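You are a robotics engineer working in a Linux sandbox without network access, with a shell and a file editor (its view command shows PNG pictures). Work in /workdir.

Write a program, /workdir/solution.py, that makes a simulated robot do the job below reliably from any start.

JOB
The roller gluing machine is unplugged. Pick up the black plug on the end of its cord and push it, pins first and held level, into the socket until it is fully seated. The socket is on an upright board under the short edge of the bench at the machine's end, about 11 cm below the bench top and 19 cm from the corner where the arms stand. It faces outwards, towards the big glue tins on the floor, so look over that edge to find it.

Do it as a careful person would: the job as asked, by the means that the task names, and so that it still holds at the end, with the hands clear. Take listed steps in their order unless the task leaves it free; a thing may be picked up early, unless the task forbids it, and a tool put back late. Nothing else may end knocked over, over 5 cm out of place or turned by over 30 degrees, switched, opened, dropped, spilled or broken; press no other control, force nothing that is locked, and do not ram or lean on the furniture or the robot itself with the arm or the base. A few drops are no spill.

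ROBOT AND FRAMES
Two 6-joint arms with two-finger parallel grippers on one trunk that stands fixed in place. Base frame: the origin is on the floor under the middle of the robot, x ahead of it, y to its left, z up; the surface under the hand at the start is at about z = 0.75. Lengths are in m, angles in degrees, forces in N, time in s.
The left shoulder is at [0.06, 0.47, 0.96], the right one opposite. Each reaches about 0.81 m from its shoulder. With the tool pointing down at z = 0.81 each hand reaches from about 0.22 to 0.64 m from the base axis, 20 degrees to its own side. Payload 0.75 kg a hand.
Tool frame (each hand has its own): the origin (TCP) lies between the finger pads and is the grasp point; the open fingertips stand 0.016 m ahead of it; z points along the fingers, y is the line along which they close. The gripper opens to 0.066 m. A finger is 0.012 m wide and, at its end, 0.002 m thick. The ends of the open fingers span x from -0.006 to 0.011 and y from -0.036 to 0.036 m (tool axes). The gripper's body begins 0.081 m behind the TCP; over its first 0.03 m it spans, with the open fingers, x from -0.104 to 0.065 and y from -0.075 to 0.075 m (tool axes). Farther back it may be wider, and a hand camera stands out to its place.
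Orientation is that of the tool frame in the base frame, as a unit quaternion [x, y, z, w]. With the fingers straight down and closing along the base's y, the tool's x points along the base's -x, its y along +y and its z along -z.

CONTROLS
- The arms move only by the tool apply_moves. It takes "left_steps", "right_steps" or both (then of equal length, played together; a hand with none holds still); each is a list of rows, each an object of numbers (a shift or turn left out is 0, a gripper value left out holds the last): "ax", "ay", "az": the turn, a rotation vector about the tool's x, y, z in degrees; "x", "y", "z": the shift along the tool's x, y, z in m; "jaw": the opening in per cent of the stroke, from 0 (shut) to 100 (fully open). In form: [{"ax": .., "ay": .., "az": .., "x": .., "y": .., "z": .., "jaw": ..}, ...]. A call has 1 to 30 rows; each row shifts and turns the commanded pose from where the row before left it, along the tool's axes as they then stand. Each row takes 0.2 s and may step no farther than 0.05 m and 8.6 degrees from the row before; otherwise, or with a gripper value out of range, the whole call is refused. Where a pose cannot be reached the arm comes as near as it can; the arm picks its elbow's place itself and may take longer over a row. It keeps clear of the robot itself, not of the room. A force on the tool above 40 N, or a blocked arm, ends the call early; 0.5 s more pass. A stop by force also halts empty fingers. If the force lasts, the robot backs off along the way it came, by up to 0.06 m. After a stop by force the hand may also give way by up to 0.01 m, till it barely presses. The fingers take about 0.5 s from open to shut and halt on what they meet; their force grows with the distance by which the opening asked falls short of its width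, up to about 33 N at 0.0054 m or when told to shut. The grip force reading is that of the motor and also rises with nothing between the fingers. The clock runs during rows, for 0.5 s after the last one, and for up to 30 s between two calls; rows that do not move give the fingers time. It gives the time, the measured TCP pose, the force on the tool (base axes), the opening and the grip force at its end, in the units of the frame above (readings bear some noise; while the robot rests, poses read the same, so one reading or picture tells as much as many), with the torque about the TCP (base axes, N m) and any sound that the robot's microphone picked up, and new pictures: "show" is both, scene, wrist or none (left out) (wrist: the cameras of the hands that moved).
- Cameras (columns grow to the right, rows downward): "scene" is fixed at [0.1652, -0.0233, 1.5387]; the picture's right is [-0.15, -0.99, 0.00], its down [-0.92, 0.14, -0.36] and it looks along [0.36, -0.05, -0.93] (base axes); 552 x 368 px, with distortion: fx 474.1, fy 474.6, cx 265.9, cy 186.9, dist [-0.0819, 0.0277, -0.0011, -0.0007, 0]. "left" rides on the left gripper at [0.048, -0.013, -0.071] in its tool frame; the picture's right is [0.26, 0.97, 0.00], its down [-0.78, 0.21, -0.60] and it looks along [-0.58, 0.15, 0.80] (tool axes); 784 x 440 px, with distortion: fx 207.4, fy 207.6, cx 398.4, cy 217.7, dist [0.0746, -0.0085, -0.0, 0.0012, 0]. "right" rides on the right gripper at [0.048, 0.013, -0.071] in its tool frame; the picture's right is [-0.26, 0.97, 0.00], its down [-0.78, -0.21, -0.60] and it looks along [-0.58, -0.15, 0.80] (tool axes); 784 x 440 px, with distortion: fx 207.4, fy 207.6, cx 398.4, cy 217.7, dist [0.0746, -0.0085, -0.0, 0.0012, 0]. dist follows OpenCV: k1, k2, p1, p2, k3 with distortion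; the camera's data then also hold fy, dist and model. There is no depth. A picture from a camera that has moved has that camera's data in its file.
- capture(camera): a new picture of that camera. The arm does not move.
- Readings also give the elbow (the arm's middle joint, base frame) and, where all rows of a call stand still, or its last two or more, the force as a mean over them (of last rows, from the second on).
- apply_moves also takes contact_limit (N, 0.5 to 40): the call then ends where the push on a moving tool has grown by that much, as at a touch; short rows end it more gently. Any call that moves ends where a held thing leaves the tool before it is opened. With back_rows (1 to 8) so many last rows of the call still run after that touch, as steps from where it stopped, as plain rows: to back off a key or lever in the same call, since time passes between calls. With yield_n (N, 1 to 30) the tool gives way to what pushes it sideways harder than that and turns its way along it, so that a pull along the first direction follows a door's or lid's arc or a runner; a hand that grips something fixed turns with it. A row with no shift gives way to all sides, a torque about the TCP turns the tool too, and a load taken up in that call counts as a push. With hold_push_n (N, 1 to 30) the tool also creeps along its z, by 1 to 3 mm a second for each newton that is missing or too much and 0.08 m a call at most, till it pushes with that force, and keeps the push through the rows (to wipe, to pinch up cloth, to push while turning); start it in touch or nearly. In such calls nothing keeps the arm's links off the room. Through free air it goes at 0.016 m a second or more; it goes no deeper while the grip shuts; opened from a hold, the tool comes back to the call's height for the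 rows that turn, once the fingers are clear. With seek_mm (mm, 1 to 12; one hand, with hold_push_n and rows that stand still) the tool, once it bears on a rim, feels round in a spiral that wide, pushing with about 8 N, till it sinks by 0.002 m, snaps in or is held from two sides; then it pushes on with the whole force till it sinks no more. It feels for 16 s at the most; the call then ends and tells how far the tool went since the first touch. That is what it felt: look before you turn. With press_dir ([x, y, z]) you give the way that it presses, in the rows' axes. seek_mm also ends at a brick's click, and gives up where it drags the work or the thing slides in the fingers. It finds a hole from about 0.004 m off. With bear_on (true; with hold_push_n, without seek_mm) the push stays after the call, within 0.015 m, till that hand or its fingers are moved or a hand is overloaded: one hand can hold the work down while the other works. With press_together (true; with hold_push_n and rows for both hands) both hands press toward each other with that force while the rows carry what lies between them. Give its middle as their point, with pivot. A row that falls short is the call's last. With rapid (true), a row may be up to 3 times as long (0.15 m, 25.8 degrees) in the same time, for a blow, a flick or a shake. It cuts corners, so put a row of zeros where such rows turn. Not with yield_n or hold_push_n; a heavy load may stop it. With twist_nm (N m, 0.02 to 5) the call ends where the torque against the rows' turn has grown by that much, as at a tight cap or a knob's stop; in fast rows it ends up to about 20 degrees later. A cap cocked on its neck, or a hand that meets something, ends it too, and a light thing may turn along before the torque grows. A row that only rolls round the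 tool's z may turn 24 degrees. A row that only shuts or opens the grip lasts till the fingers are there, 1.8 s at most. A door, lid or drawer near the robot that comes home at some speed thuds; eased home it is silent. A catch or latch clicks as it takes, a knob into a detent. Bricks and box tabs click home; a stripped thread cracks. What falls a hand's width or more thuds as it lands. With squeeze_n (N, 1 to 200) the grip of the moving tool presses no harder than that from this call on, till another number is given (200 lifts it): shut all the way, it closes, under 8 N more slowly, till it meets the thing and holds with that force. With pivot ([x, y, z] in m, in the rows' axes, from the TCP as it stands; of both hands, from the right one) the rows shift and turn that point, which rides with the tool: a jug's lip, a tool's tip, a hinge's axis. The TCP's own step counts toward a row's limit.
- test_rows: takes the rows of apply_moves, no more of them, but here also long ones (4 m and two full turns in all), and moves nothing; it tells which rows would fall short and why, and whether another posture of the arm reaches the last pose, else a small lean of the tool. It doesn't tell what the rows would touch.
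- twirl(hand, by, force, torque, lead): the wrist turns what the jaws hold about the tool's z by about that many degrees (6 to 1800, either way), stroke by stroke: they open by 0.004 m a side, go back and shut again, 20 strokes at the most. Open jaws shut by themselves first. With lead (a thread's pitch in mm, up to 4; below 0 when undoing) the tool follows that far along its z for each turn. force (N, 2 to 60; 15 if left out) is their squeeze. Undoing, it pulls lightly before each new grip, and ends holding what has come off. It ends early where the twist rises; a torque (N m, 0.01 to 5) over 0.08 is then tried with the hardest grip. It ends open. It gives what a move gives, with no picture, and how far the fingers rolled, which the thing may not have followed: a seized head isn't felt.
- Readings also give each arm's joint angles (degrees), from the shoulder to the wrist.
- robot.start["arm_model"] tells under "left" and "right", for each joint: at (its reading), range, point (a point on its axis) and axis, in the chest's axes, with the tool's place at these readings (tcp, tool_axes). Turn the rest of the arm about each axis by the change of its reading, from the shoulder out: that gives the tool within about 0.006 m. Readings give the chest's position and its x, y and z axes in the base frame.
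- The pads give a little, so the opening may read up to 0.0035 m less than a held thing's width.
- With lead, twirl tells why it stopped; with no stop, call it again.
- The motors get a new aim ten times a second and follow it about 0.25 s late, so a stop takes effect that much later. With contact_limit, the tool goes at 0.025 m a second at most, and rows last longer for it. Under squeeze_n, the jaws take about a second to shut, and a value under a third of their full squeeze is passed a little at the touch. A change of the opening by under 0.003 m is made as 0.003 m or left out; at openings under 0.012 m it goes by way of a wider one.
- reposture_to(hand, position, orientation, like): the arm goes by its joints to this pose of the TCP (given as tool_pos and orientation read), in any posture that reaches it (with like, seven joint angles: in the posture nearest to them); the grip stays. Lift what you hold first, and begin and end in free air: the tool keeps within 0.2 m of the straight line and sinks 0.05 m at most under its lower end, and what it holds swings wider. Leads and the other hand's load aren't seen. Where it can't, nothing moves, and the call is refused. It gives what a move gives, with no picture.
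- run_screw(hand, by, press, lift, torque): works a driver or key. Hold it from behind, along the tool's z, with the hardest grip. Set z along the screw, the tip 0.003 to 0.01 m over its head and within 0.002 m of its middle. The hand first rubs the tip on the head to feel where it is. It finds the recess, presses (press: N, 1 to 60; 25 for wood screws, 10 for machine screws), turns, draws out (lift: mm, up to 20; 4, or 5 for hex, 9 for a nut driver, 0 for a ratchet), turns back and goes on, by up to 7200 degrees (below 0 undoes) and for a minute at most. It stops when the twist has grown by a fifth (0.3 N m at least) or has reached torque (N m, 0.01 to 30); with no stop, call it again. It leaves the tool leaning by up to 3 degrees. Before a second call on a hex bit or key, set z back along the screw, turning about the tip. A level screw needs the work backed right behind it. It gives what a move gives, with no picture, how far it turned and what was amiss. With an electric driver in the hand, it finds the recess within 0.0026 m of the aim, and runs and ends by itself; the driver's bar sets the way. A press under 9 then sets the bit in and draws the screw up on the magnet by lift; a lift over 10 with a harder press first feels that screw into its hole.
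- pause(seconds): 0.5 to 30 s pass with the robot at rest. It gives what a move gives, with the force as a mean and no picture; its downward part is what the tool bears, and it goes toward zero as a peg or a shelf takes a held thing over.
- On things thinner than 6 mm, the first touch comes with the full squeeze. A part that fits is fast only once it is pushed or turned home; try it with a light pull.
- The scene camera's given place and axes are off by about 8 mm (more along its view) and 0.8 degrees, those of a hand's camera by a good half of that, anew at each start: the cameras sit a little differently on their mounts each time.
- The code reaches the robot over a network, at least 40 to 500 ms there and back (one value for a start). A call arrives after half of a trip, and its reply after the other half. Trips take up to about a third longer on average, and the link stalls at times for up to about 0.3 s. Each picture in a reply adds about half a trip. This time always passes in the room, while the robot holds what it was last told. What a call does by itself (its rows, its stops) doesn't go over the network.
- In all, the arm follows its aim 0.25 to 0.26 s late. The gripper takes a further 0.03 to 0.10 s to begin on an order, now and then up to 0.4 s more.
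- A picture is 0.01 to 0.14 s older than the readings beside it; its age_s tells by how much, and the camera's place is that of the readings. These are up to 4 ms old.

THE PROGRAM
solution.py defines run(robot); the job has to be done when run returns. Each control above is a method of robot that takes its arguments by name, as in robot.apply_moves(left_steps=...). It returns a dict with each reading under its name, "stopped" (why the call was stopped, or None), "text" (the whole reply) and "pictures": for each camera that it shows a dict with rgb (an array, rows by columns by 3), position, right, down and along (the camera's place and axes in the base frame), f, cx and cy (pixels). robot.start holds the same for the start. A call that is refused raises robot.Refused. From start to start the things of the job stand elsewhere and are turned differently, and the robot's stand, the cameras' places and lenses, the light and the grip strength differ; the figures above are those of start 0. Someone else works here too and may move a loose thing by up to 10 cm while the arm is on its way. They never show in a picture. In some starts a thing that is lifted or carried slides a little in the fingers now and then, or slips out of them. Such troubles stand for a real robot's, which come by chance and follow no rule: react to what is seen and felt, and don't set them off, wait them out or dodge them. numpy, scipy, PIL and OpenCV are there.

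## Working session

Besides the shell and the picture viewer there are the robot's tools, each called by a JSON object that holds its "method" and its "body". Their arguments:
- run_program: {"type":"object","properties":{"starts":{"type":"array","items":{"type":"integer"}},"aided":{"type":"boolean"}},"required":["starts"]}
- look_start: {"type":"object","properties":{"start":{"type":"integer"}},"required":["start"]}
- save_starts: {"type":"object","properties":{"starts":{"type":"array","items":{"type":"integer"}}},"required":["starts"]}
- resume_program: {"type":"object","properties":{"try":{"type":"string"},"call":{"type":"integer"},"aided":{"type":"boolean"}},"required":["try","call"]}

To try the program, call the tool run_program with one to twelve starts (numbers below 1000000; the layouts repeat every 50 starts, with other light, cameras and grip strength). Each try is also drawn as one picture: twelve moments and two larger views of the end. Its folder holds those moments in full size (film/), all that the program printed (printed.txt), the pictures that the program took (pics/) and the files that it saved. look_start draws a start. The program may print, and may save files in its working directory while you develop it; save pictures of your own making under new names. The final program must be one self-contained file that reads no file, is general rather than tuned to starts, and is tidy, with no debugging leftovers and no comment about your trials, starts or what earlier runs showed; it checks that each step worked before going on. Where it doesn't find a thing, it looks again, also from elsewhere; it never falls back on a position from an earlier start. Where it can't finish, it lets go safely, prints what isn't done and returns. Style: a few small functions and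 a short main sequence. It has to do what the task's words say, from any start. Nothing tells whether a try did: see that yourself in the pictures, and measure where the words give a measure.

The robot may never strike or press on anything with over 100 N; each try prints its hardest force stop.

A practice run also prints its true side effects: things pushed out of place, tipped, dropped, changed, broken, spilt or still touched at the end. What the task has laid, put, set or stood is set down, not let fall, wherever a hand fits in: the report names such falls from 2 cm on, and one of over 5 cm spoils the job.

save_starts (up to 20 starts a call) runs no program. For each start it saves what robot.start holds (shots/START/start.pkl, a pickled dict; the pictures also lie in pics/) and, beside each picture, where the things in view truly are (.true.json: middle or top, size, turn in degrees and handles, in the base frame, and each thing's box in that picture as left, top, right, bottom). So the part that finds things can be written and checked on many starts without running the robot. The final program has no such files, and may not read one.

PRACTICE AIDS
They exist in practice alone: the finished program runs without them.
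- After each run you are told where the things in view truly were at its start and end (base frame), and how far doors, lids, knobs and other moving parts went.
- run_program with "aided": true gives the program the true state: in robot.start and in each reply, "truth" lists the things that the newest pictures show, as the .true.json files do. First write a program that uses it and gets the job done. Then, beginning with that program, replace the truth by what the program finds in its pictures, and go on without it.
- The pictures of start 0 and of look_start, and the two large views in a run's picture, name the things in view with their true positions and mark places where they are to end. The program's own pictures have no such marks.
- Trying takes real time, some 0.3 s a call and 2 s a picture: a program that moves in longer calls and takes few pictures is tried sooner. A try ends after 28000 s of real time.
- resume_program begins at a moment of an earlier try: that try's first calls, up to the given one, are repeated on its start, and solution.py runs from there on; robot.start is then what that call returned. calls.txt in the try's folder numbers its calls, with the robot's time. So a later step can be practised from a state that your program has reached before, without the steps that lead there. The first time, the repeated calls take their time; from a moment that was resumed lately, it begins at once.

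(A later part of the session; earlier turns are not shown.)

```bash
cd /workdir && for r in 031_start27 031_start9; do echo $r; sed -n '/slide_in/,$p' runs/$r/debug.txt | grep 'lead_to\|^   tips' | sed 's/fetch_and_start>start_pins>//; s/go>reach>lead_to//; s/{.*//; s/slide_in> left//; s/w9\..//' | tr -s ' ' | awk '/tips/{print; next}{printf "%s",$0}' | cut -c1-220 | head -36; done
```

```text
031_start27
 tips [ 0. -5.1 12. 0.1 -0. -0.2] T12/90
 c43 p[481.7 4.7 680.1] q[ 44.1 62.6 71.8 55.2 14.4 -64.9] lag[ 0.1 0.5 -0.3 0.3 -0. -0.4] F[-9.8 7.9 9.1]  tips [-0.8 1.3 5.4 0.1 -0. 0. ] T6/91
 c45 p[481.9 2.5 680.6] q[ 44.2 62.7 71.3 54.8 14.4 -64.3] lag[ 0.1 0.7 -0.4 0.9 -0.1 -0.9] F[-10.8 10.3 8.8]  tips [-0.5 0.8 3.8 -0.5 -0.1 -0.2] T3/91
 c47 p[482.3 0.4 680.5] q[ 44.3 63. 70.6 53.4 14.6 -63. ] lag[ 0.1 0.6 -0.2 1.1 -0. -1.2] F[-11.5 10. 9.6]  tips [-0.2 -2.1 2.4 2. 0.3 0.2] T1/91
 c49 p[481. -0.3 676.7] q[ 44.4 63.6 70.4 54.7 14.5 -63.4] lag[ 0.1 0.5 -0.4 -0.4 -0.5 0.3] F[-9.1 8.6 10.2]  tips [-1. 4. 0.3 -1. -1. 0.1] T0/91
 c51 p[482.5 0.4 680.7] q[ 44.1 63.1 70.4 54.5 15.3 -64.2] lag[-0.1 -1.9 0.3 -0.7 -0.3 0.5] F[ 10.2 -9.3 -16.4]  tips [-0.3 -1.8 3.2 1.1 -0.8 0.3] T2/91
 c53 p[482.3 -1.8 678.8] q[ 44.3 63.7 69.7 53.8 15.5 -63.6] lag[ 0.1 0.6 -0.3 0.5 -0.2 -0.6] F[-10.8 9.6 9.8]  tips [-0.5 -1.7 1.1 2.4 0.7 0.2] T-1/91
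 c55 p[483.5 -1. 677.5] q[ 44.2 63.9 69.4 53. 15.5 -62. ] lag[ 0.2 0.6 0. 2. -0.9 -1.7] F[-9.4 9.1 8.6]  tips [ 0. 4.3 0.6 -1.4 -0.8 0.4] T0/91
 c57 p[481.3 -1.2 680.3] q[ 44.3 63.3 70.2 53.8 15.5 -63.6] lag[ 0. -1.9 0.2 -0.7 -0.1 0.5] F[ 11.3 -10.3 -14.4]  tips [-1.6 -1.4 0.9 0.7 0.5 0.2] T0/91
 c59 p[483.2 -0.9 678.4] q[ 44.3 63.6 69.8 53.4 15.1 -62.9] lag[ 0.1 0.5 -0.1 0.7 -0.8 -0.5] F[-9.3 9.6 10. ]  tips [ 2.2 3. 0.2 -0.9 -0.8 -0.4] T0/91
 c61 p[482.6 -1.4 681.4] q[ 44.2 63.2 70. 53.6 15.4 -63.6] lag[ 0.1 -2.1 0.6 0. -0.1 -0. ] F[ 12.5 -9. -15.3]  tips [-1.2 -1.5 0.7 1.1 0.5 0.1] T0/91
 c63 p[483. -5.3 680.6] q[ 44.6 63.7 69.4 53.8 14.7 -62.8] lag[-0. 0.7 -0.2 0.6 -0.5 -0.7] F[-12.5 10.1 11.4]  tips [ 1.2 -0.6 -3.5 -0.4 -1.4 -0.2] T-5/91
 c65 p[483.5 -7. 680.7] q[ 44.6 64. 68.7 53.8 15.3 -63.4] lag[ 0.3 0.9 -0.6 -0.4 -0.1 0.2] F[-13.2 12.5 11.8]  tips [ 0.2 -0.4 -5.3 -0.8 1.1 -0.1] T-6/91
 c67 p[484.4 -8.9 680.5] q[ 44.7 64.4 68. 52.3 15.3 -61.4] lag[ 0.7 0.8 -0.1 1. -1.5 -0.7] F[-12.8 15.8 15.4]  tips [ 0.6 1.5 -9.8 1.1 2.2 0.6] T-8/90
 c71 press_home> left p[470. 29.6 698.9] q[ 42.7 56.5 79.4 52.1 16.6 -63.2] lag[-0.1 -1.7 0.6 -0.6 -0.3 0.6] w29.6 F[ 10. -9. -13.1]  c72 press_home> left p[474.3 36.6 661.4] q[ 43.1 61.4 77.5 53.1 11.8 -81.4] lag[ 0.2 0
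 c74 press_home> left p[479. 16.7 652.2] q[ 43.9 65.2 72.1 57.3 12.3 -86. ] lag[ 0. 0.8 -0.5 1.4 0. -1.7] w65.7 F[-7.6 6.2 10.3]  tips 0.75 [ 0. -0.1 -8.6 -1.2 0.9 1.3] T-8/92
 c77 press_home>push> left p[481.3 11.4 652.8] q[ 44.2 65.8 71. 59.9 11.8 -87.8] lag[ 0.2 0.8 -0.2 2.3 -0.7 -2.2] w0.0 F[-5.2 5. 10. ]  c83 press_home>push> left p[483.6 22.2 674.6] q[ 43. 61.6 75.7 65.4 12.1 -94. ] lag[
 c86 left p[455.1 82.9 758. ] q[ 39.4 41.8 97. 63.6 15.5 -95.2] lag[-0.1 -1.4 0.4 -1. -0.1 0.9] w66.0 F[ 9.7 -8.3 -11.4] 
031_start9
 tips [-0.6 -3.4 15.4 -0.8 -0.7 -0.7] T14/91
 c46 p[515.9 -4.6 675.5] q[ 43.6 67.3 65.1 64.7 9.5 -77. ] lag[ 0.2 0.8 -1. -2.1 0.4 1.5] F[-9.3 6.4 10.8]  tips [-0.8 0.8 9.4 -1.2 -0.3 -0.5] T8/91
 c48 p[516. -8.3 674.5] q[ 43.8 67.9 63.7 60.5 9.9 -72.9] lag[ 0.3 0.7 -0.8 -2.3 0.4 2.1] F[-7.9 7.2 10.9]  tips [-1. 1.6 5.4 -1.4 0. -0.6] T4/91
 c50 p[516.9 -11.1 674.7] q[ 43.9 68.3 62.9 59.5 9.8 -71.6] lag[ 0.4 0.6 -0.3 0.6 -0.6 -0.9] F[-5.9 7.2 11.9]  tips [ 0.3 0.7 2.7 -2.5 -0.5 -0.9] T1/92
 c52 p[516.4 -13.8 674.5] q[ 44.3 68.6 62.5 57.6 9.3 -69.9] lag[ 0.3 0.7 -0.5 2.3 -0.3 -2.6] F[-7.9 9.6 13.1]  tips [-0.1 0.7 0.2 -2.2 -0.1 -1.5] T-1/91
 c54 p[518.9 -15.3 676.1] q[ 44.3 68.8 61.5 54.1 9.5 -66.4] lag[ 0.6 0.8 -0.3 2.7 0.2 -2.8] F[-10.8 10.7 15.3]  tips [ 0.2 0.4 0.5 -0. 1.6 0.6] T-1/88
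 c56 p[519.4 -15.4 676.1] q[ 44.6 68.8 61.9 54.7 8.2 -66.2] lag[ 0.8 0.9 0.4 0.4 -0.6 -0.1] F[0.3 5.1 7.4]  tips [0.3 0.6 0.3 0.9 1.9 1.7] T-1/88
 c58 left p[521.1 -3.1 680.7] q[ 44. 66.7 65.1 52.8 7.4 -63.7] lag[-0.1 -2.4 1. 3.1 -1.1 -3.3] F[ 9.1 -6.1 -18.1]  c59 left p[523. 36. 723.5] q[ 41. 56.4 77.3 62.2 7.7 -75.2] lag[-0.5 -2.5 1. 3.4 0.3 -3.9] F[ 8.2 -7.3 -1
 c61 left p[514.7 12.5 689.6] q[ 43.6 62.8 71.7 67.7 5.4 -78. ] lag[ 0. 0.4 0.1 5.2 -0.6 -5.3] F[-5.5 4.2 12.5]  tips [ -5.2 -10.4 25.1 2.8 -0.2 2.3] T24/87
 c63 left p[515.4 0. 681.5] q[ 44.3 65.5 68.2 70.8 5.5 -80.4] lag[-0.1 0.5 -0.1 2. 0.2 -2.4] F[-6.9 4.9 12.4]  tips [-4.6 -2.5 12.5 2. -0.1 2.1] T12/88
 tips [-4.5 -2.4 12.5 2.1 -0.2 2.1] T12/88
 c66 p[518.1 -5.4 676.3] q[ 44.4 67.2 65.6 66.9 5.9 -76.3] lag[ 0.1 0.4 0.2 6.2 -0.2 -6.7] F[-6.4 5. 12.3]  tips [-1.4 2. 6.9 1.4 0.2 1.8] T6/89
 c68 p[518.7 -6.7 676.6] q[ 44.8 67.3 65.4 64.9 4.9 -74.1] lag[ 0.2 0.6 -0.4 1.2 -0.4 -1.5] F[-5.3 4. 13.9]  tips [-0.8 1.6 3.7 0.7 -0.5 1.1] T3/89
 c70 p[517.8 -9.7 676.9] q[ 45.1 67.5 65.1 67.3 4.5 -76.3] lag[ 0.1 0.7 -0.6 0. -0. -0.5] F[-4.7 3.9 12.8]  tips [-2. 0.9 1.3 0.1 -0.3 0.7] T0/89
 c72 p[521. -11.7 678. ] q[ 45.1 68. 64.2 67.5 4.2 -76.2] lag[ 0.3 0.8 -0.6 0.7 -0.3 -1.2] F[-6.2 8.7 17.3]  tips [0.2 0.3 0.1 1.4 1. 1.4] T-2/87
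 c74 p[523.9 -14.5 679.8] q[ 45.4 68.3 63.3 66.4 3.3 -74.9] lag[ 0.6 0.7 -0.1 1.2 -0.4 -1. ] F[-4.5 6.5 16.7]  tips [ 0.5 -0.5 -1.3 3.8 4.6 3.2] T-3/85
 c76 p[518.1 -12.1 678. ] q[ 46.5 67.6 65.5 64.1 -0.1 -69.1] lag[ 0.1 -2.2 0.2 3.7 -0.3 -3.9] F[ 8.4 -2.5 -18.9]  tips [ 0.4 -1.2 2.7 2.6 2.8 3.7] T2/87
 c78 p[519.3 -11.5 676.7] q[ 47.3 67.9 65.7 64.2 -3.5 -66.9] lag[ 0.7 0.8 0.5 0.7 -0.2 -0.9] F[3. 3.2 3.9]  tips [-1.6 0.3 0.8 1.6 0.6 2.3] T-1/87
 c80 p[519.6 -12.2 671.6] q[ 47.6 68.9 64.9 67. -4.6 -69. ] lag[ 0.6 0.4 -0.2 -4.2 -0.5 3.7] F[-4.8 5.7 13.7]  tips [-0.1 5.8 0.4 2.6 0.9 2.5] T0/87
 c82 p[516.7 -14.7 681.1] q[ 48.2 67.4 66.2 69.3 -5.5 -70.1] lag[ 0.2 -2.7 1. -2. -0.6 1.8] F[ 7.7 -4.5 -19.8]  tips [-1.4 -3.8 0.3 2.6 -2. 2.5] T0/87
 c84 p[520.5 -12. 675.7] q[ 47.6 68.3 65.1 72.6 -4.4 -74.5] lag[-0. 0.3 0.1 -3.8 -0.1 3.6] F[-6.7 4.3 13.1]  tips [-0.8 2.4 0.9 3. 1.8 3.1] T0/86
 c86 p[519.1 -14. 678.7] q[ 48.3 68. 65.2 78. -6.1 -78.3] lag[ 0.1 -2.5 1. -5. -0.6 4.9] F[ 8.6 -4.8 -19.1]  tips [-0.3 -0. 3.3 3. -0.6 2.9] T2/86
 c88 p[518.3 -14.9 678.4] q[ 48.4 68.1 65.1 78.5 -6.1 -78.8] lag[ 0.2 0.7 -0.5 -0.4 0.1 0.2] F[-4.4 3. 11. ]  tips [-2. 1. 1.3 2.7 -0.2 2.8] T0/86
 c90 p[520.9 -15.6 677. ] q[ 48.3 68.7 64.1 80.8 -6.3 -81.3] lag[ 0.5 0.7 -0.6 -2.2 -0.5 2.5] F[-6. 9.4 18.5]  tips [1. 1.8 1.3 2.9 0.1 2.4] T0/86
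 c92 p[516.2 -15.8 677.8] q[ 48.8 68.1 65.1 83. -6.6 -83. ] lag[ 0.2 -2.6 0.8 -3.5 -0.2 3.4] F[ 7.9 -5.1 -20.7]  tips [-3.5 1.4 2.5 3.2 -0.4 2.9] T1/86
 c94 p[521.8 -14.3 678.1] q[ 48.2 68.5 64.3 83. -6.2 -83.1] lag[ 0.2 0.7 -0.5 -0. -0.1 0. ] F[-5.8 6.3 14.9]  tips [ 2.1 1.4 1.5 2.8 -0.7 2.9] T0/86
 c96 p[519.5 -14.8 678.3] q[ 48.3 68.2 64.5 87.7 -5.9 -87.9] lag[ 0.1 -2.6 1. -5.2 0.2 5. ] F[ 7.5 -4.3 -19.9]  c97 left p[520.6 -3.3 683. ] q[ 47.3 66.2 67.3 90.4 -5. -91.1] lag[-0.2 -2.2 0.6 -3.6 0.2 3.1] F[ 4.8 -6. -1
 c100 left p[511.8 14.3 690. ] q[ 47.3 62.3 74.7 63.7 -7.5 -63.4] lag[ 0.1 0.8 -0.8 -1.7 -0.6 1.1] F[-6.5 5.4 11.5]  tips [ -6.3 -11.8 33.8 4.3 -1.1 3.9] T33/86
 c102 left p[513.2 -3.8 679.4] q[ 48.5 66.3 70.3 50.9 -9.5 -49.8] lag[ 0.1 0.7 -0.6 -0.9 -0.7 0.4] F[-7.6 5.8 11.7]  tips [-2.6 -3.9 13.6 1.8 -1.7 1.7] T13/88
 tips [-2.5 -3.8 13.5 1.8 -1.9 1.7] T13/88
 c105 p[514.9 -10. 672.9] q[ 48.6 68.2 68.2 44.5 -9.8 -43.7] lag[ 0. 0.5 -0.2 -1.5 -0.8 0.9] F[-8.1 7.1 12. ]  tips [-0.8 1.5 5.8 0.8 -0.5 0.6] T5/89
 c107 p[515.7 -13.5 673.2] q[ 48.8 68.7 67.2 45.5 -10. -44.6] lag[ 0.1 0.4 -0. -1.9 -0.8 1.5] F[-7.6 6.5 12.4]  tips [-0.6 0.8 2.4 -0.5 -0.8 -0. ] T1/90
 c109 p[516.3 -16.6 672.8] q[ 48.9 69.2 66.2 46.3 -9.7 -45.5] lag[ 0.2 0.6 -0.4 -0.5 0.3 0.2] F[-10.9 9.4 15.3]  tips [-0.1 0.9 -0.3 -0.7 -0.7 -0. ] T-2/90
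 c111 p[520. -18. 674.9] q[ 48.7 69.5 65.2 48.6 -9.2 -48.1] lag[ 0.6 0.5 -0.1 -2.5 0.1 2.1] F[-12.1 12.4 16. ]  tips [ 1.5 0.4 -0.2 1.9 -0.9 2.8] T-1/87
 c113 p[516.8 -17.6 673. ] q[ 49.2 69.5 66. 47.5 -10.7 -47.2] lag[ 0.7 0.5 0.4 0.3 -0.8 -0.4] F[3.8 2. 1.7]  tips [-2.1 3. 1.1 2.8 2.4 2.5] T0/87
 c115 left p[519.4 -3.3 678.4] q[ 49. 67.6 69.7 48.4 -14. -46. ] lag[-0.1 -2.2 0.4 0.2 -0.7 -0.3] F[ 11.4 -9.5 -17.1]  c116 left p[520.5 36.3 722.3] q[ 46. 57.4 84.4 27.5 -18.6 -26.3] lag[-0.2 -2.1 0.6 -0.2 -0.8 -0.3] F[
```

```bash
cd /workdir && for r in 031_start0 031_start24 031_start29; do echo "=== $r"; grep -B9 TROUBLE runs/$r/debug.txt | sed 's/fetch_and_start>//; s/go>reach>lead_to//' | cut -c1-230; done; echo; grep 'press_home\|^   finger\|^   tips 0\|!!' runs/031_start0/debug.txt | grep -v ' plug \| socket ' | sed 's/press_home>//' | cut -c1-200 | head -44
```

```text
=== 031_start0
c9 t22 #9 pick_up>follow plug 0.86 at [463.8 -97.8 780.6] [-10.4  19.8   5.7] d [-2.7  9.   8.8 -2.6  1.1 -1.3] (0.1s) T[467. -85. 770.] y-4.0 t21
  c10 pick_up> right p[464.1 -95.3 811.2] q[ 41.3  52.7  53.5   4.4  77.2 138.5] lag[ 0.2  0.4 -0.1 -0.2 -0.   0.2] w66.1 F[-18.8 -17.2   0.8] {'stride': 0.02}
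c11 t25 #10 pick_up>look tips 0.86 at [461.3 -95.2 798.2] [ -98.1   -5.7 -179.9] d [-0.4 -1.5 13.   0.2 -0.  -0.3] (0.2s) 
c11 t25 #11 pick_up>follow plug 0.85 at [465.2 -98.4 781.3] [-10.3  20.    5.9] d [ 1.4 -0.1  0.8  0.1  0.3  0.2] (0.1s) T[467. -85. 770.] y-4.0 t21
  c12 pick_up> right p[467.5 -95.6 793.6] q[ 41.   55.   52.6   4.5  76.2 138.1] lag[-0.   0.1  0.6 -0.1 -1.1 -0. ] w66.1 F[-16.5 -13.3   4.1] {'stride': 0.015}
  c13 pick_up>take>grip right p[468.3 -94.9 792.8] q[ 41.   55.1  52.7   4.5  75.7 138.1] lag[-0.   0.1  0.5 -0.1 -0.7 -0. ] w35.1 F[-11.   -9.5   3.8] {'jaw': 0, 'rest': 2}
  c14 pick_up> right p[466.7 -96.3 825.2] q[ 41.   53.   50.3   4.6  81.1 138.1] lag[ 0.  -2.7  0.8 -0.1 -0.5  0.4] w36.4 F[ 0.8  0.3 -9.4] {'stride': 0.015}
  !! 15 pick_up>reach>lead_to>drive stopped in row 1 (right hand): the held thing left the tool; the commanded pose is now the measured one None []
  c15 pick_up>reach>lead_to right p[467.9 -95.3 830.7] q[ 41.   52.4  50.4   4.4  81.  137.5] lag[0. 0. 0. 0. 0. 0.] w0.0 F[-1.6 -1.   0.8] {'stride': 0.02}
TROUBLE the plug left the right hand
--
c35 t74 #22 pick_up>look tips 0.88 at [ 449.6 -102.4  797.6] [ -88.1   -4.8 -179.7] d [-0.6 -1.4 12.8  0.1 -0.  -0.3] (0.2s) 
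c35 t74 #23 pick_up>follow plug 0.86 at [ 452.4 -103.9  781.6] [ 0.2 20.6  5.7] d [1.4 1.3 1.8 0.3 0.3 0.3] (0.1s) T[453. -90. 770.] y7.0 t21
  c36 pick_up> right p[455.  -98.6 793.4] q[ 41.8  51.8  58.9   4.2  72.6 128.2] lag[-0.1  0.4  0.3 -0.2 -0.8 -0.1] w65.9 F[-10.6  -9.2   4.2] {'stride': 0.015}
  c37 pick_up> right p[ 453.6 -100.4  789.7] q[ 41.8  51.9  59.5   4.1  72.2 128.3] lag[-0.1 -1.7  0.6 -0.  -0.4 -0.1] w65.9 F[17.5 16.5 -4.1] {'stride': 0.015}
  c38 pick_up> right p[ 452.1 -102.2  790.9] q[ 41.7  51.6  59.9   4.1  72.6 128.3] lag[-0.  -1.9  0.3  0.   0.1 -0.1] w65.9 F[15.2 13.7 -8.3] {'stride': 0.015}
  c39 pick_up> right p[ 453.6 -100.5  793.2] q[ 41.7  51.7  59.3   4.2  72.8 128.1] lag[-0.  -2.   0.4 -0.1 -1.   0.1] w65.9 F[ 0.4  0.3 -6.4] {'stride': 0.015}
  c40 pick_up>take>grip right p[455.2 -98.7 793.9] q[ 41.7  51.6  59.3   4.3  72.2 128.2] lag[-0.  -2.   0.4 -0.2 -0.4 -0. ] w34.9 F[ 7.9  7.5 -2.1] {'jaw': 0, 'rest': 2}
  !! 41 pick_up>>drive stopped in row 3 (right hand): the held thing left the tool; the commanded pose is now the measured one None []
  c41 pick_up> right p[ 453.3 -100.6  835.2] q[ 41.7  47.8  58.3   4.1  77.2 128.6] lag[0. 0. 0. 0. 0. 0.] w0.0 F[-5.  -4.9 -1.4] {'stride': 0.015}
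TROUBLE the plug was not lifted
=== 031_start24
c9 t18 #9 pick_up>look tips 0.87 at [379.5 -95.4 840.2] [ 10.8   9.4 158.6] d [ 1.6 -0.2 -0.2  0.2  0.1 -0.3] (0.3s) 
c9 t18 #10 pick_up>follow plug 0.86 at [389.1 -94.4 781.4] [96.3 -0.3  0. ] d [-2.6  1.4 -1.1  0.5 -1.5  0.3] (0.2s) T[390. -97. 771.] y95.0 t2
  c10 pick_up> right p[383.4 -97.7 810.2] q[ 51.3  28.2 104.3 -13.   25.2  53.4] lag[-0.1  0.5  0.6 -0.  -0.4  0.2] w66.1 F[-0.2  4.3  5.8] {'stride': 0.02}
c11 t21 #11 pick_up>look tips 0.91 at [381.7 -98.2 809.2] [ 10.7  10.9 159.1] d [ 1.8 -0.4 -0.1  0.2  0.  -0.3] (0.2s) 
c11 t21 #12 pick_up>follow plug 0.82 at [389.2 -94.9 782.1] [96.3 -0.1 -0. ] d [-0.6 -0.   0.7  0.2 -0.1  0. ] (0.1s) T[390. -97. 771.] y95.0 t2
  c12 pick_up> right p[383.  -99.4 791.9] q[ 51.1  30.4 105.  -14.   22.3  54.2] lag[-0.2  0.7  0.2  0.8 -0.1 -0.5] w66.1 F[2.2 2.4 6.4] {'stride': 0.015}
  c13 pick_up>take>grip right p[383.2 -99.6 790.9] q[ 51.   30.5 105.  -13.6  22.1  53.9] lag[-0.1  0.6  0.2  0.4  0.1 -0.2] w37.2 F[0.3 1.1 6.5] {'jaw': 0, 'rest': 2}
  !! 14 pick_up>>drive stopped in row 5 (right hand): the held thing left the tool; the commanded pose is now the measured one None []
  c14 pick_up> right p[ 384.9 -101.2  832.3] q[ 51.   25.3 104.2 -12.5  28.2  52.7] lag[0. 0. 0. 0. 0. 0.] w0.0 F[4.5 4.4 1.5] {'stride': 0.015}
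TROUBLE the plug was not lifted
=== 031_start29
  c44 hand_over> left p[ 502.4 -108.8  858.8] q[ 42.9  69.4  30.1  56.7  47.3 147.4] lag[ 0.1 -2.8  1.   0.2  0.1 -0.2] w30.0 F[ 21.1 -18.3  -9.1] {'stride': 0.01}
  c45 hand_over> left p[ 499.  -108.1  849.8] q[ 43.   70.1  30.1  56.7  47.9 147.8] lag[ 0.  -0.1  1.1  0.1 -0.3 -0.5] w30.0 F[-8.9  8.1  5.5] {'stride': 0.01}
  c46 hand_over> left p[ 503.5 -108.2  849.4] q[ 42.9  70.7  28.9  55.9  47.3 148.5] lag[-0.3 -0.8  2.2  0.9 -0.8 -1.3] w30.2 F[ 2.3 -1.6  4.1] {'stride': 0.01}
  c47 hand_over> left p[ 502.5 -107.2  857.1] q[ 42.7  69.7  29.5  56.3  48.1 148.2] lag[-0.1 -3.2  1.6  0.6 -0.8 -0.9] w30.0 F[ 20.4 -18.3  -8.7] {'stride': 0.01}
c48 t86 #30 hand_over>plug_on_offer plug 0.53 at [ 509.4 -146.9  843.8] [-168.5   -5.3   -4.2] d [-2.  -0.4 -0.1 -4.2 -1.8 -2.8] (0.2s) T[ 503. -153.  824.] y-166.0 t1
c48 t86 #31 hand_over>plug_on_offer>follow plug 0.52 at [ 509.1 -147.8  842.9] [-166.9   -3.5   -3.4] d [-1.6  0.5 -1.  -2.3 -1.1 -1.4] (0.1s) T[ 503. -153.  824.] y-166.0 t1
c48 t86 #32 hand_over>plug_on_offer>follow plug 0.53 at [ 509.1 -147.7  843.1] [-167.4   -4.    -4.1] d [-1.6  0.4 -0.9 -2.9 -1.8 -1.8] (0.9s) T[ 503. -153.  824.] y-166.0 t1
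   boot [ 2.3  7.9 -5.3 11.2 20.   1. ]
  c49 hand_over>take>grip left p[ 503.  -107.2  859.3] q[ 42.8  69.   30.7  56.6  47.3 147.4] lag[-0.2 -2.5  0.5  0.2  0.  -0.1] w0.0 F[ 26.4 -22.9  -8.8] {'jaw': 0, 'rest': 2}
TROUBLE the boot was not gripped

  !! 15 fetch_and_start>pick_up>reach>lead_to>drive stopped in row 1 (right hand): the held thing left the tool; the commanded pose is now the measured one None []
  !! 41 fetch_and_start>pick_up>go>reach>lead_to>drive stopped in row 3 (right hand): the held thing left the tool; the commanded pose is now the measured one None []
  !! 42 fetch_and_start>clear_hands>grip>drive stopped in row 1 (right hand): the held thing left the tool; the commanded pose is now the measured one None []
  c118 relax left p[526.3  30.9 681.3] q[ 41.4  63.4  71.8  68.7   6.5 -82.8] lag[-0.1 -0.9  0.  -2.3 -0.2  2.3] w9.5 F[ 1.9 -0.9 -4.7] {'rest': 1}
  c119 grip left p[527.3  32.7 680.9] q[ 41.4  63.4  71.9  65.3   6.  -79.6] lag[-0.1 -0.8 -0.1  1.1  0.3 -0.9] w29.5 F[-0.5 -0.5 -0.7] {'jaw': 45, 'rest': 2}
  c120 go>reach>lead_to left p[515.5  71.8 698.8] q[ 39.2  55.9  82.5  63.1   6.8 -79.1] lag[ 0.  -2.1  0.6  1.6  0.2 -1.6] w29.5 F[  7.2  -5.9 -15.6] {'stride': 0.01}
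  c121 go>reach>lead_to left p[521.3  83.2 660.2] q[ 36.5  62.   76.6  55.2  12.9 -98.1] lag[ 0.1  0.5 -0.1  0.9 -0.  -0.6] w65.5 F[-10.3   6.2  10.9] {'jaw': 100}
   tips 0.75 [ 0.6  0.  -6.2 -1.5  1.2  1.8] T-8/92
  c123 go>reach>lead_to left p[518.   63.5 649.3] q[ 38.3  65.   73.   57.7  12.2 -99.7] lag[ 0.3  0.6 -0.2  1.3 -0.2 -1.2] w65.5 F[-9.   7.3 10.3] {'stride': 0.01}
   tips 0.73 [ 0.3 -0.  -5.5 -2.   1.8  1.6] T-8/92
  c125 push>grip left p[518.3  63.  649.5] q[ 38.3  65.   72.9  57.4  12.2 -99.5] lag[ 0.3  0.5 -0.1  1.6 -0.2 -1.4] w0.0 F[-5.   4.2  9.3] {'jaw': 0, 'rest': 2}
  c126 push>go>reach>lead_to left p[517.6  57.3 650.2] q[  38.7   65.4   72.2   58.3   12.3 -100.4] lag[ 0.3  0.6 -0.4  1.2  0.3 -0.9] w0.0 F[-8.3  6.4 10.9] {'stride': 0.01}
   finger [-0.7  1.3 41.4  1.4  0.1  0.5]
  c127 push>press left p[514.9  52.5 650.9] q[  39.2   65.4   72.1   59.9   12.2 -101.9] lag[ 0.8  0.2 -0.5 -0.9  0.2  1.2] w0.0 F[-4.   6.2  7.1] {'rest': 2}
   finger 6 [-3.2  0.1 36.5  1.1  0.5  0.3]
  c128 push>press left p[513.7  47.4 652.7] q[  39.7   65.4   71.8   60.7   11.8 -102.6] lag[ 1.7  0.3 -1.2 -0.1  0.6  0.7] w0.0 F[-5.  12.8 11. ] {'rest': 2}
   finger 12 [-4.  -2.1 31.4  0.8  0.7 -0.2]
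  c129 push>press left p[517.1  45.2 651.4] q[  39.7   66.2   70.4   58.7   11.9 -100.3] lag[ 2.9 -0.2 -0.9  2.9  1.  -2. ] w0.0 F[-8.6 22.2 14.7] {'rest': 2}
   finger 17 [-0.5 -0.8 29.3  0.7  0.5 -0.4]
  !! 130 push>press>drive None snap []
  c130 push>press left p[518.5  40.9 653.8] q[ 39.9  66.4  69.5  57.9  12.2 -99.4] lag[ 3.8 -0.4 -0.8  1.7  0.5 -0.7] w0.0 F[-6.2 24.  15.5] {'rest': 2}
   finger 22 [ 1.2 -3.5 25.1  0.3  0.6 -0.5]
  c131 push>relax left p[519.5  43.  653.8] q[ 39.7  66.3  69.7  57.4  12.2 -99.3] lag[ 0.1 -0.8  0.   0.5 -0.3 -0.1] w0.0 F[ 0.7 -1.3 -1.1] {'rest': 1}
  c132 push>go>reach>lead_to left p[515.6  67.5 664.4] q[ 38.   62.1  75.7  55.8  12.9 -99.6] lag[-0.  -2.2  0.6  1.2  0.3 -0.8] w0.0 F[ 10.2  -8.3 -15.8] {'stride': 0.01}
  c133 push>grip left p[513.6  69.4 663. ] q[ 37.9  62.   75.9  54.2  13.5 -98.1] lag[ 0.1 -2.1  0.4  2.8 -0.3 -2.3] w66.1 F[  5.5  -5.3 -12.2] {'jaw': 100, 'rest': 2}
   tips 0.7 [ -0.8  -0.2 -16.5  -0.7   0.6   1.4] T-19/90
  c135 go>reach>lead_to left p[519.6  53.5 651.6] q[ 39.   65.7  71.2  56.1  12.2 -98.5] lag[ 0.5  0.7 -0.4  0.6 -0.4 -0.3] w66.1 F[-7.3  5.3 11.7] {'stride': 0.01}
   tips 0.67 [ -0.6   0.  -18.2  -0.3   0.7   1.3] T-19/90
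  c137 push>grip left p[520.1  52.5 651.8] q[ 39.   65.8  70.8  55.1  12.3 -97.7] lag[ 0.4  0.6 -0.   1.7 -0.5 -1.1] w0.0 F[-8.9  6.7 11.2] {'jaw': 0, 'rest': 2}
  c138 push>go>reach>lead_to left p[518.3  45.2 650.4] q[ 39.6  66.5  69.9  57.5  12.  -98.7] lag[ 0.4  0.6 -0.2  0.6 -0.4 -0. ] w0.0 F[-8.   5.  11.8] {'stride': 0.01}
   finger [ 0.1  0.6 28.1  1.3  0.4  0.4]
  c139 push>press left p[518.8  41.4 652.6] q[ 39.9  66.5  69.6  58.6  11.8 -99.8] lag[ 1.1  0.2 -0.1 -0.4  0.   1.1] w0.0 F[-2.7  6.6  8.2] {'rest': 2}
   finger 6 [ 0.9 -1.9 24.3  1.   0.6 -0.2]
  c140 push>press left p[519.3  41.3 652.1] q[  39.9   66.6   69.6   59.5   11.4 -100.4] lag[ 2.4  0.1 -1.  -0.1  0.6  0.8] w0.0 F[-5.1 16.2 12.8] {'rest': 2}
   finger 12 [ 1.5 -1.4 24.2  0.8  0.1 -0.3]
  c141 push>press left p[519.8  40.7 652.3] q[  39.9   66.8   69.4   60.2   11.7 -101.5] lag[ 3.3 -0.2 -1.   0.1  0.3  1.1] w0.0 F[ 0.5 18.1  9.7] {'rest': 2}
   finger 17 [ 2.  -1.6 23.6  0.7  0.5 -0.4]
  c142 push>press left p[520.   40.5 652.4] q[ 40.   66.8  69.2  58.2  11.5 -99.3] lag[ 4.  -0.4 -1.2  3.   0.8 -2. ] w0.0 F[-5.3 24.9 13.5] {'rest': 2}
   finger 22 [ 2.3 -1.7 23.5  1.   0.3 -0.4]
  c143 push>press left p[521.8  40.3 653.8] q[ 39.9  66.7  69.   57.5  11.5 -98.4] lag[ 5.1 -0.7 -1.4  1.8  0.9 -0.8] w0.0 F[-1.5 26.7 11.3] {'rest': 2}
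   finger 27 [ 4.2 -3.  23.4  0.8  0.  -0.4]
  c144 push>press left p[525.   40.1 656.1] q[ 39.8  66.7  68.6  56.7  11.4 -97.7] lag[ 6.  -0.9 -1.4  2.   1.2 -0.7] w0.0 F[-0.2 30.4 12.4] {'rest': 2}
   finger 32 [ 7.7 -5.1 23.4  0.8 -0.2 -0.8]
  c145 push>relax left p[527.5  40.8 657.8] q[ 39.6  66.7  68.2  54.7  11.6 -95.8] lag[ 0.1 -0.8  0.5  2.1 -0.4 -1.9] w0.0 F[ 3.8 -1.8 -4.2] {'rest': 1}
```

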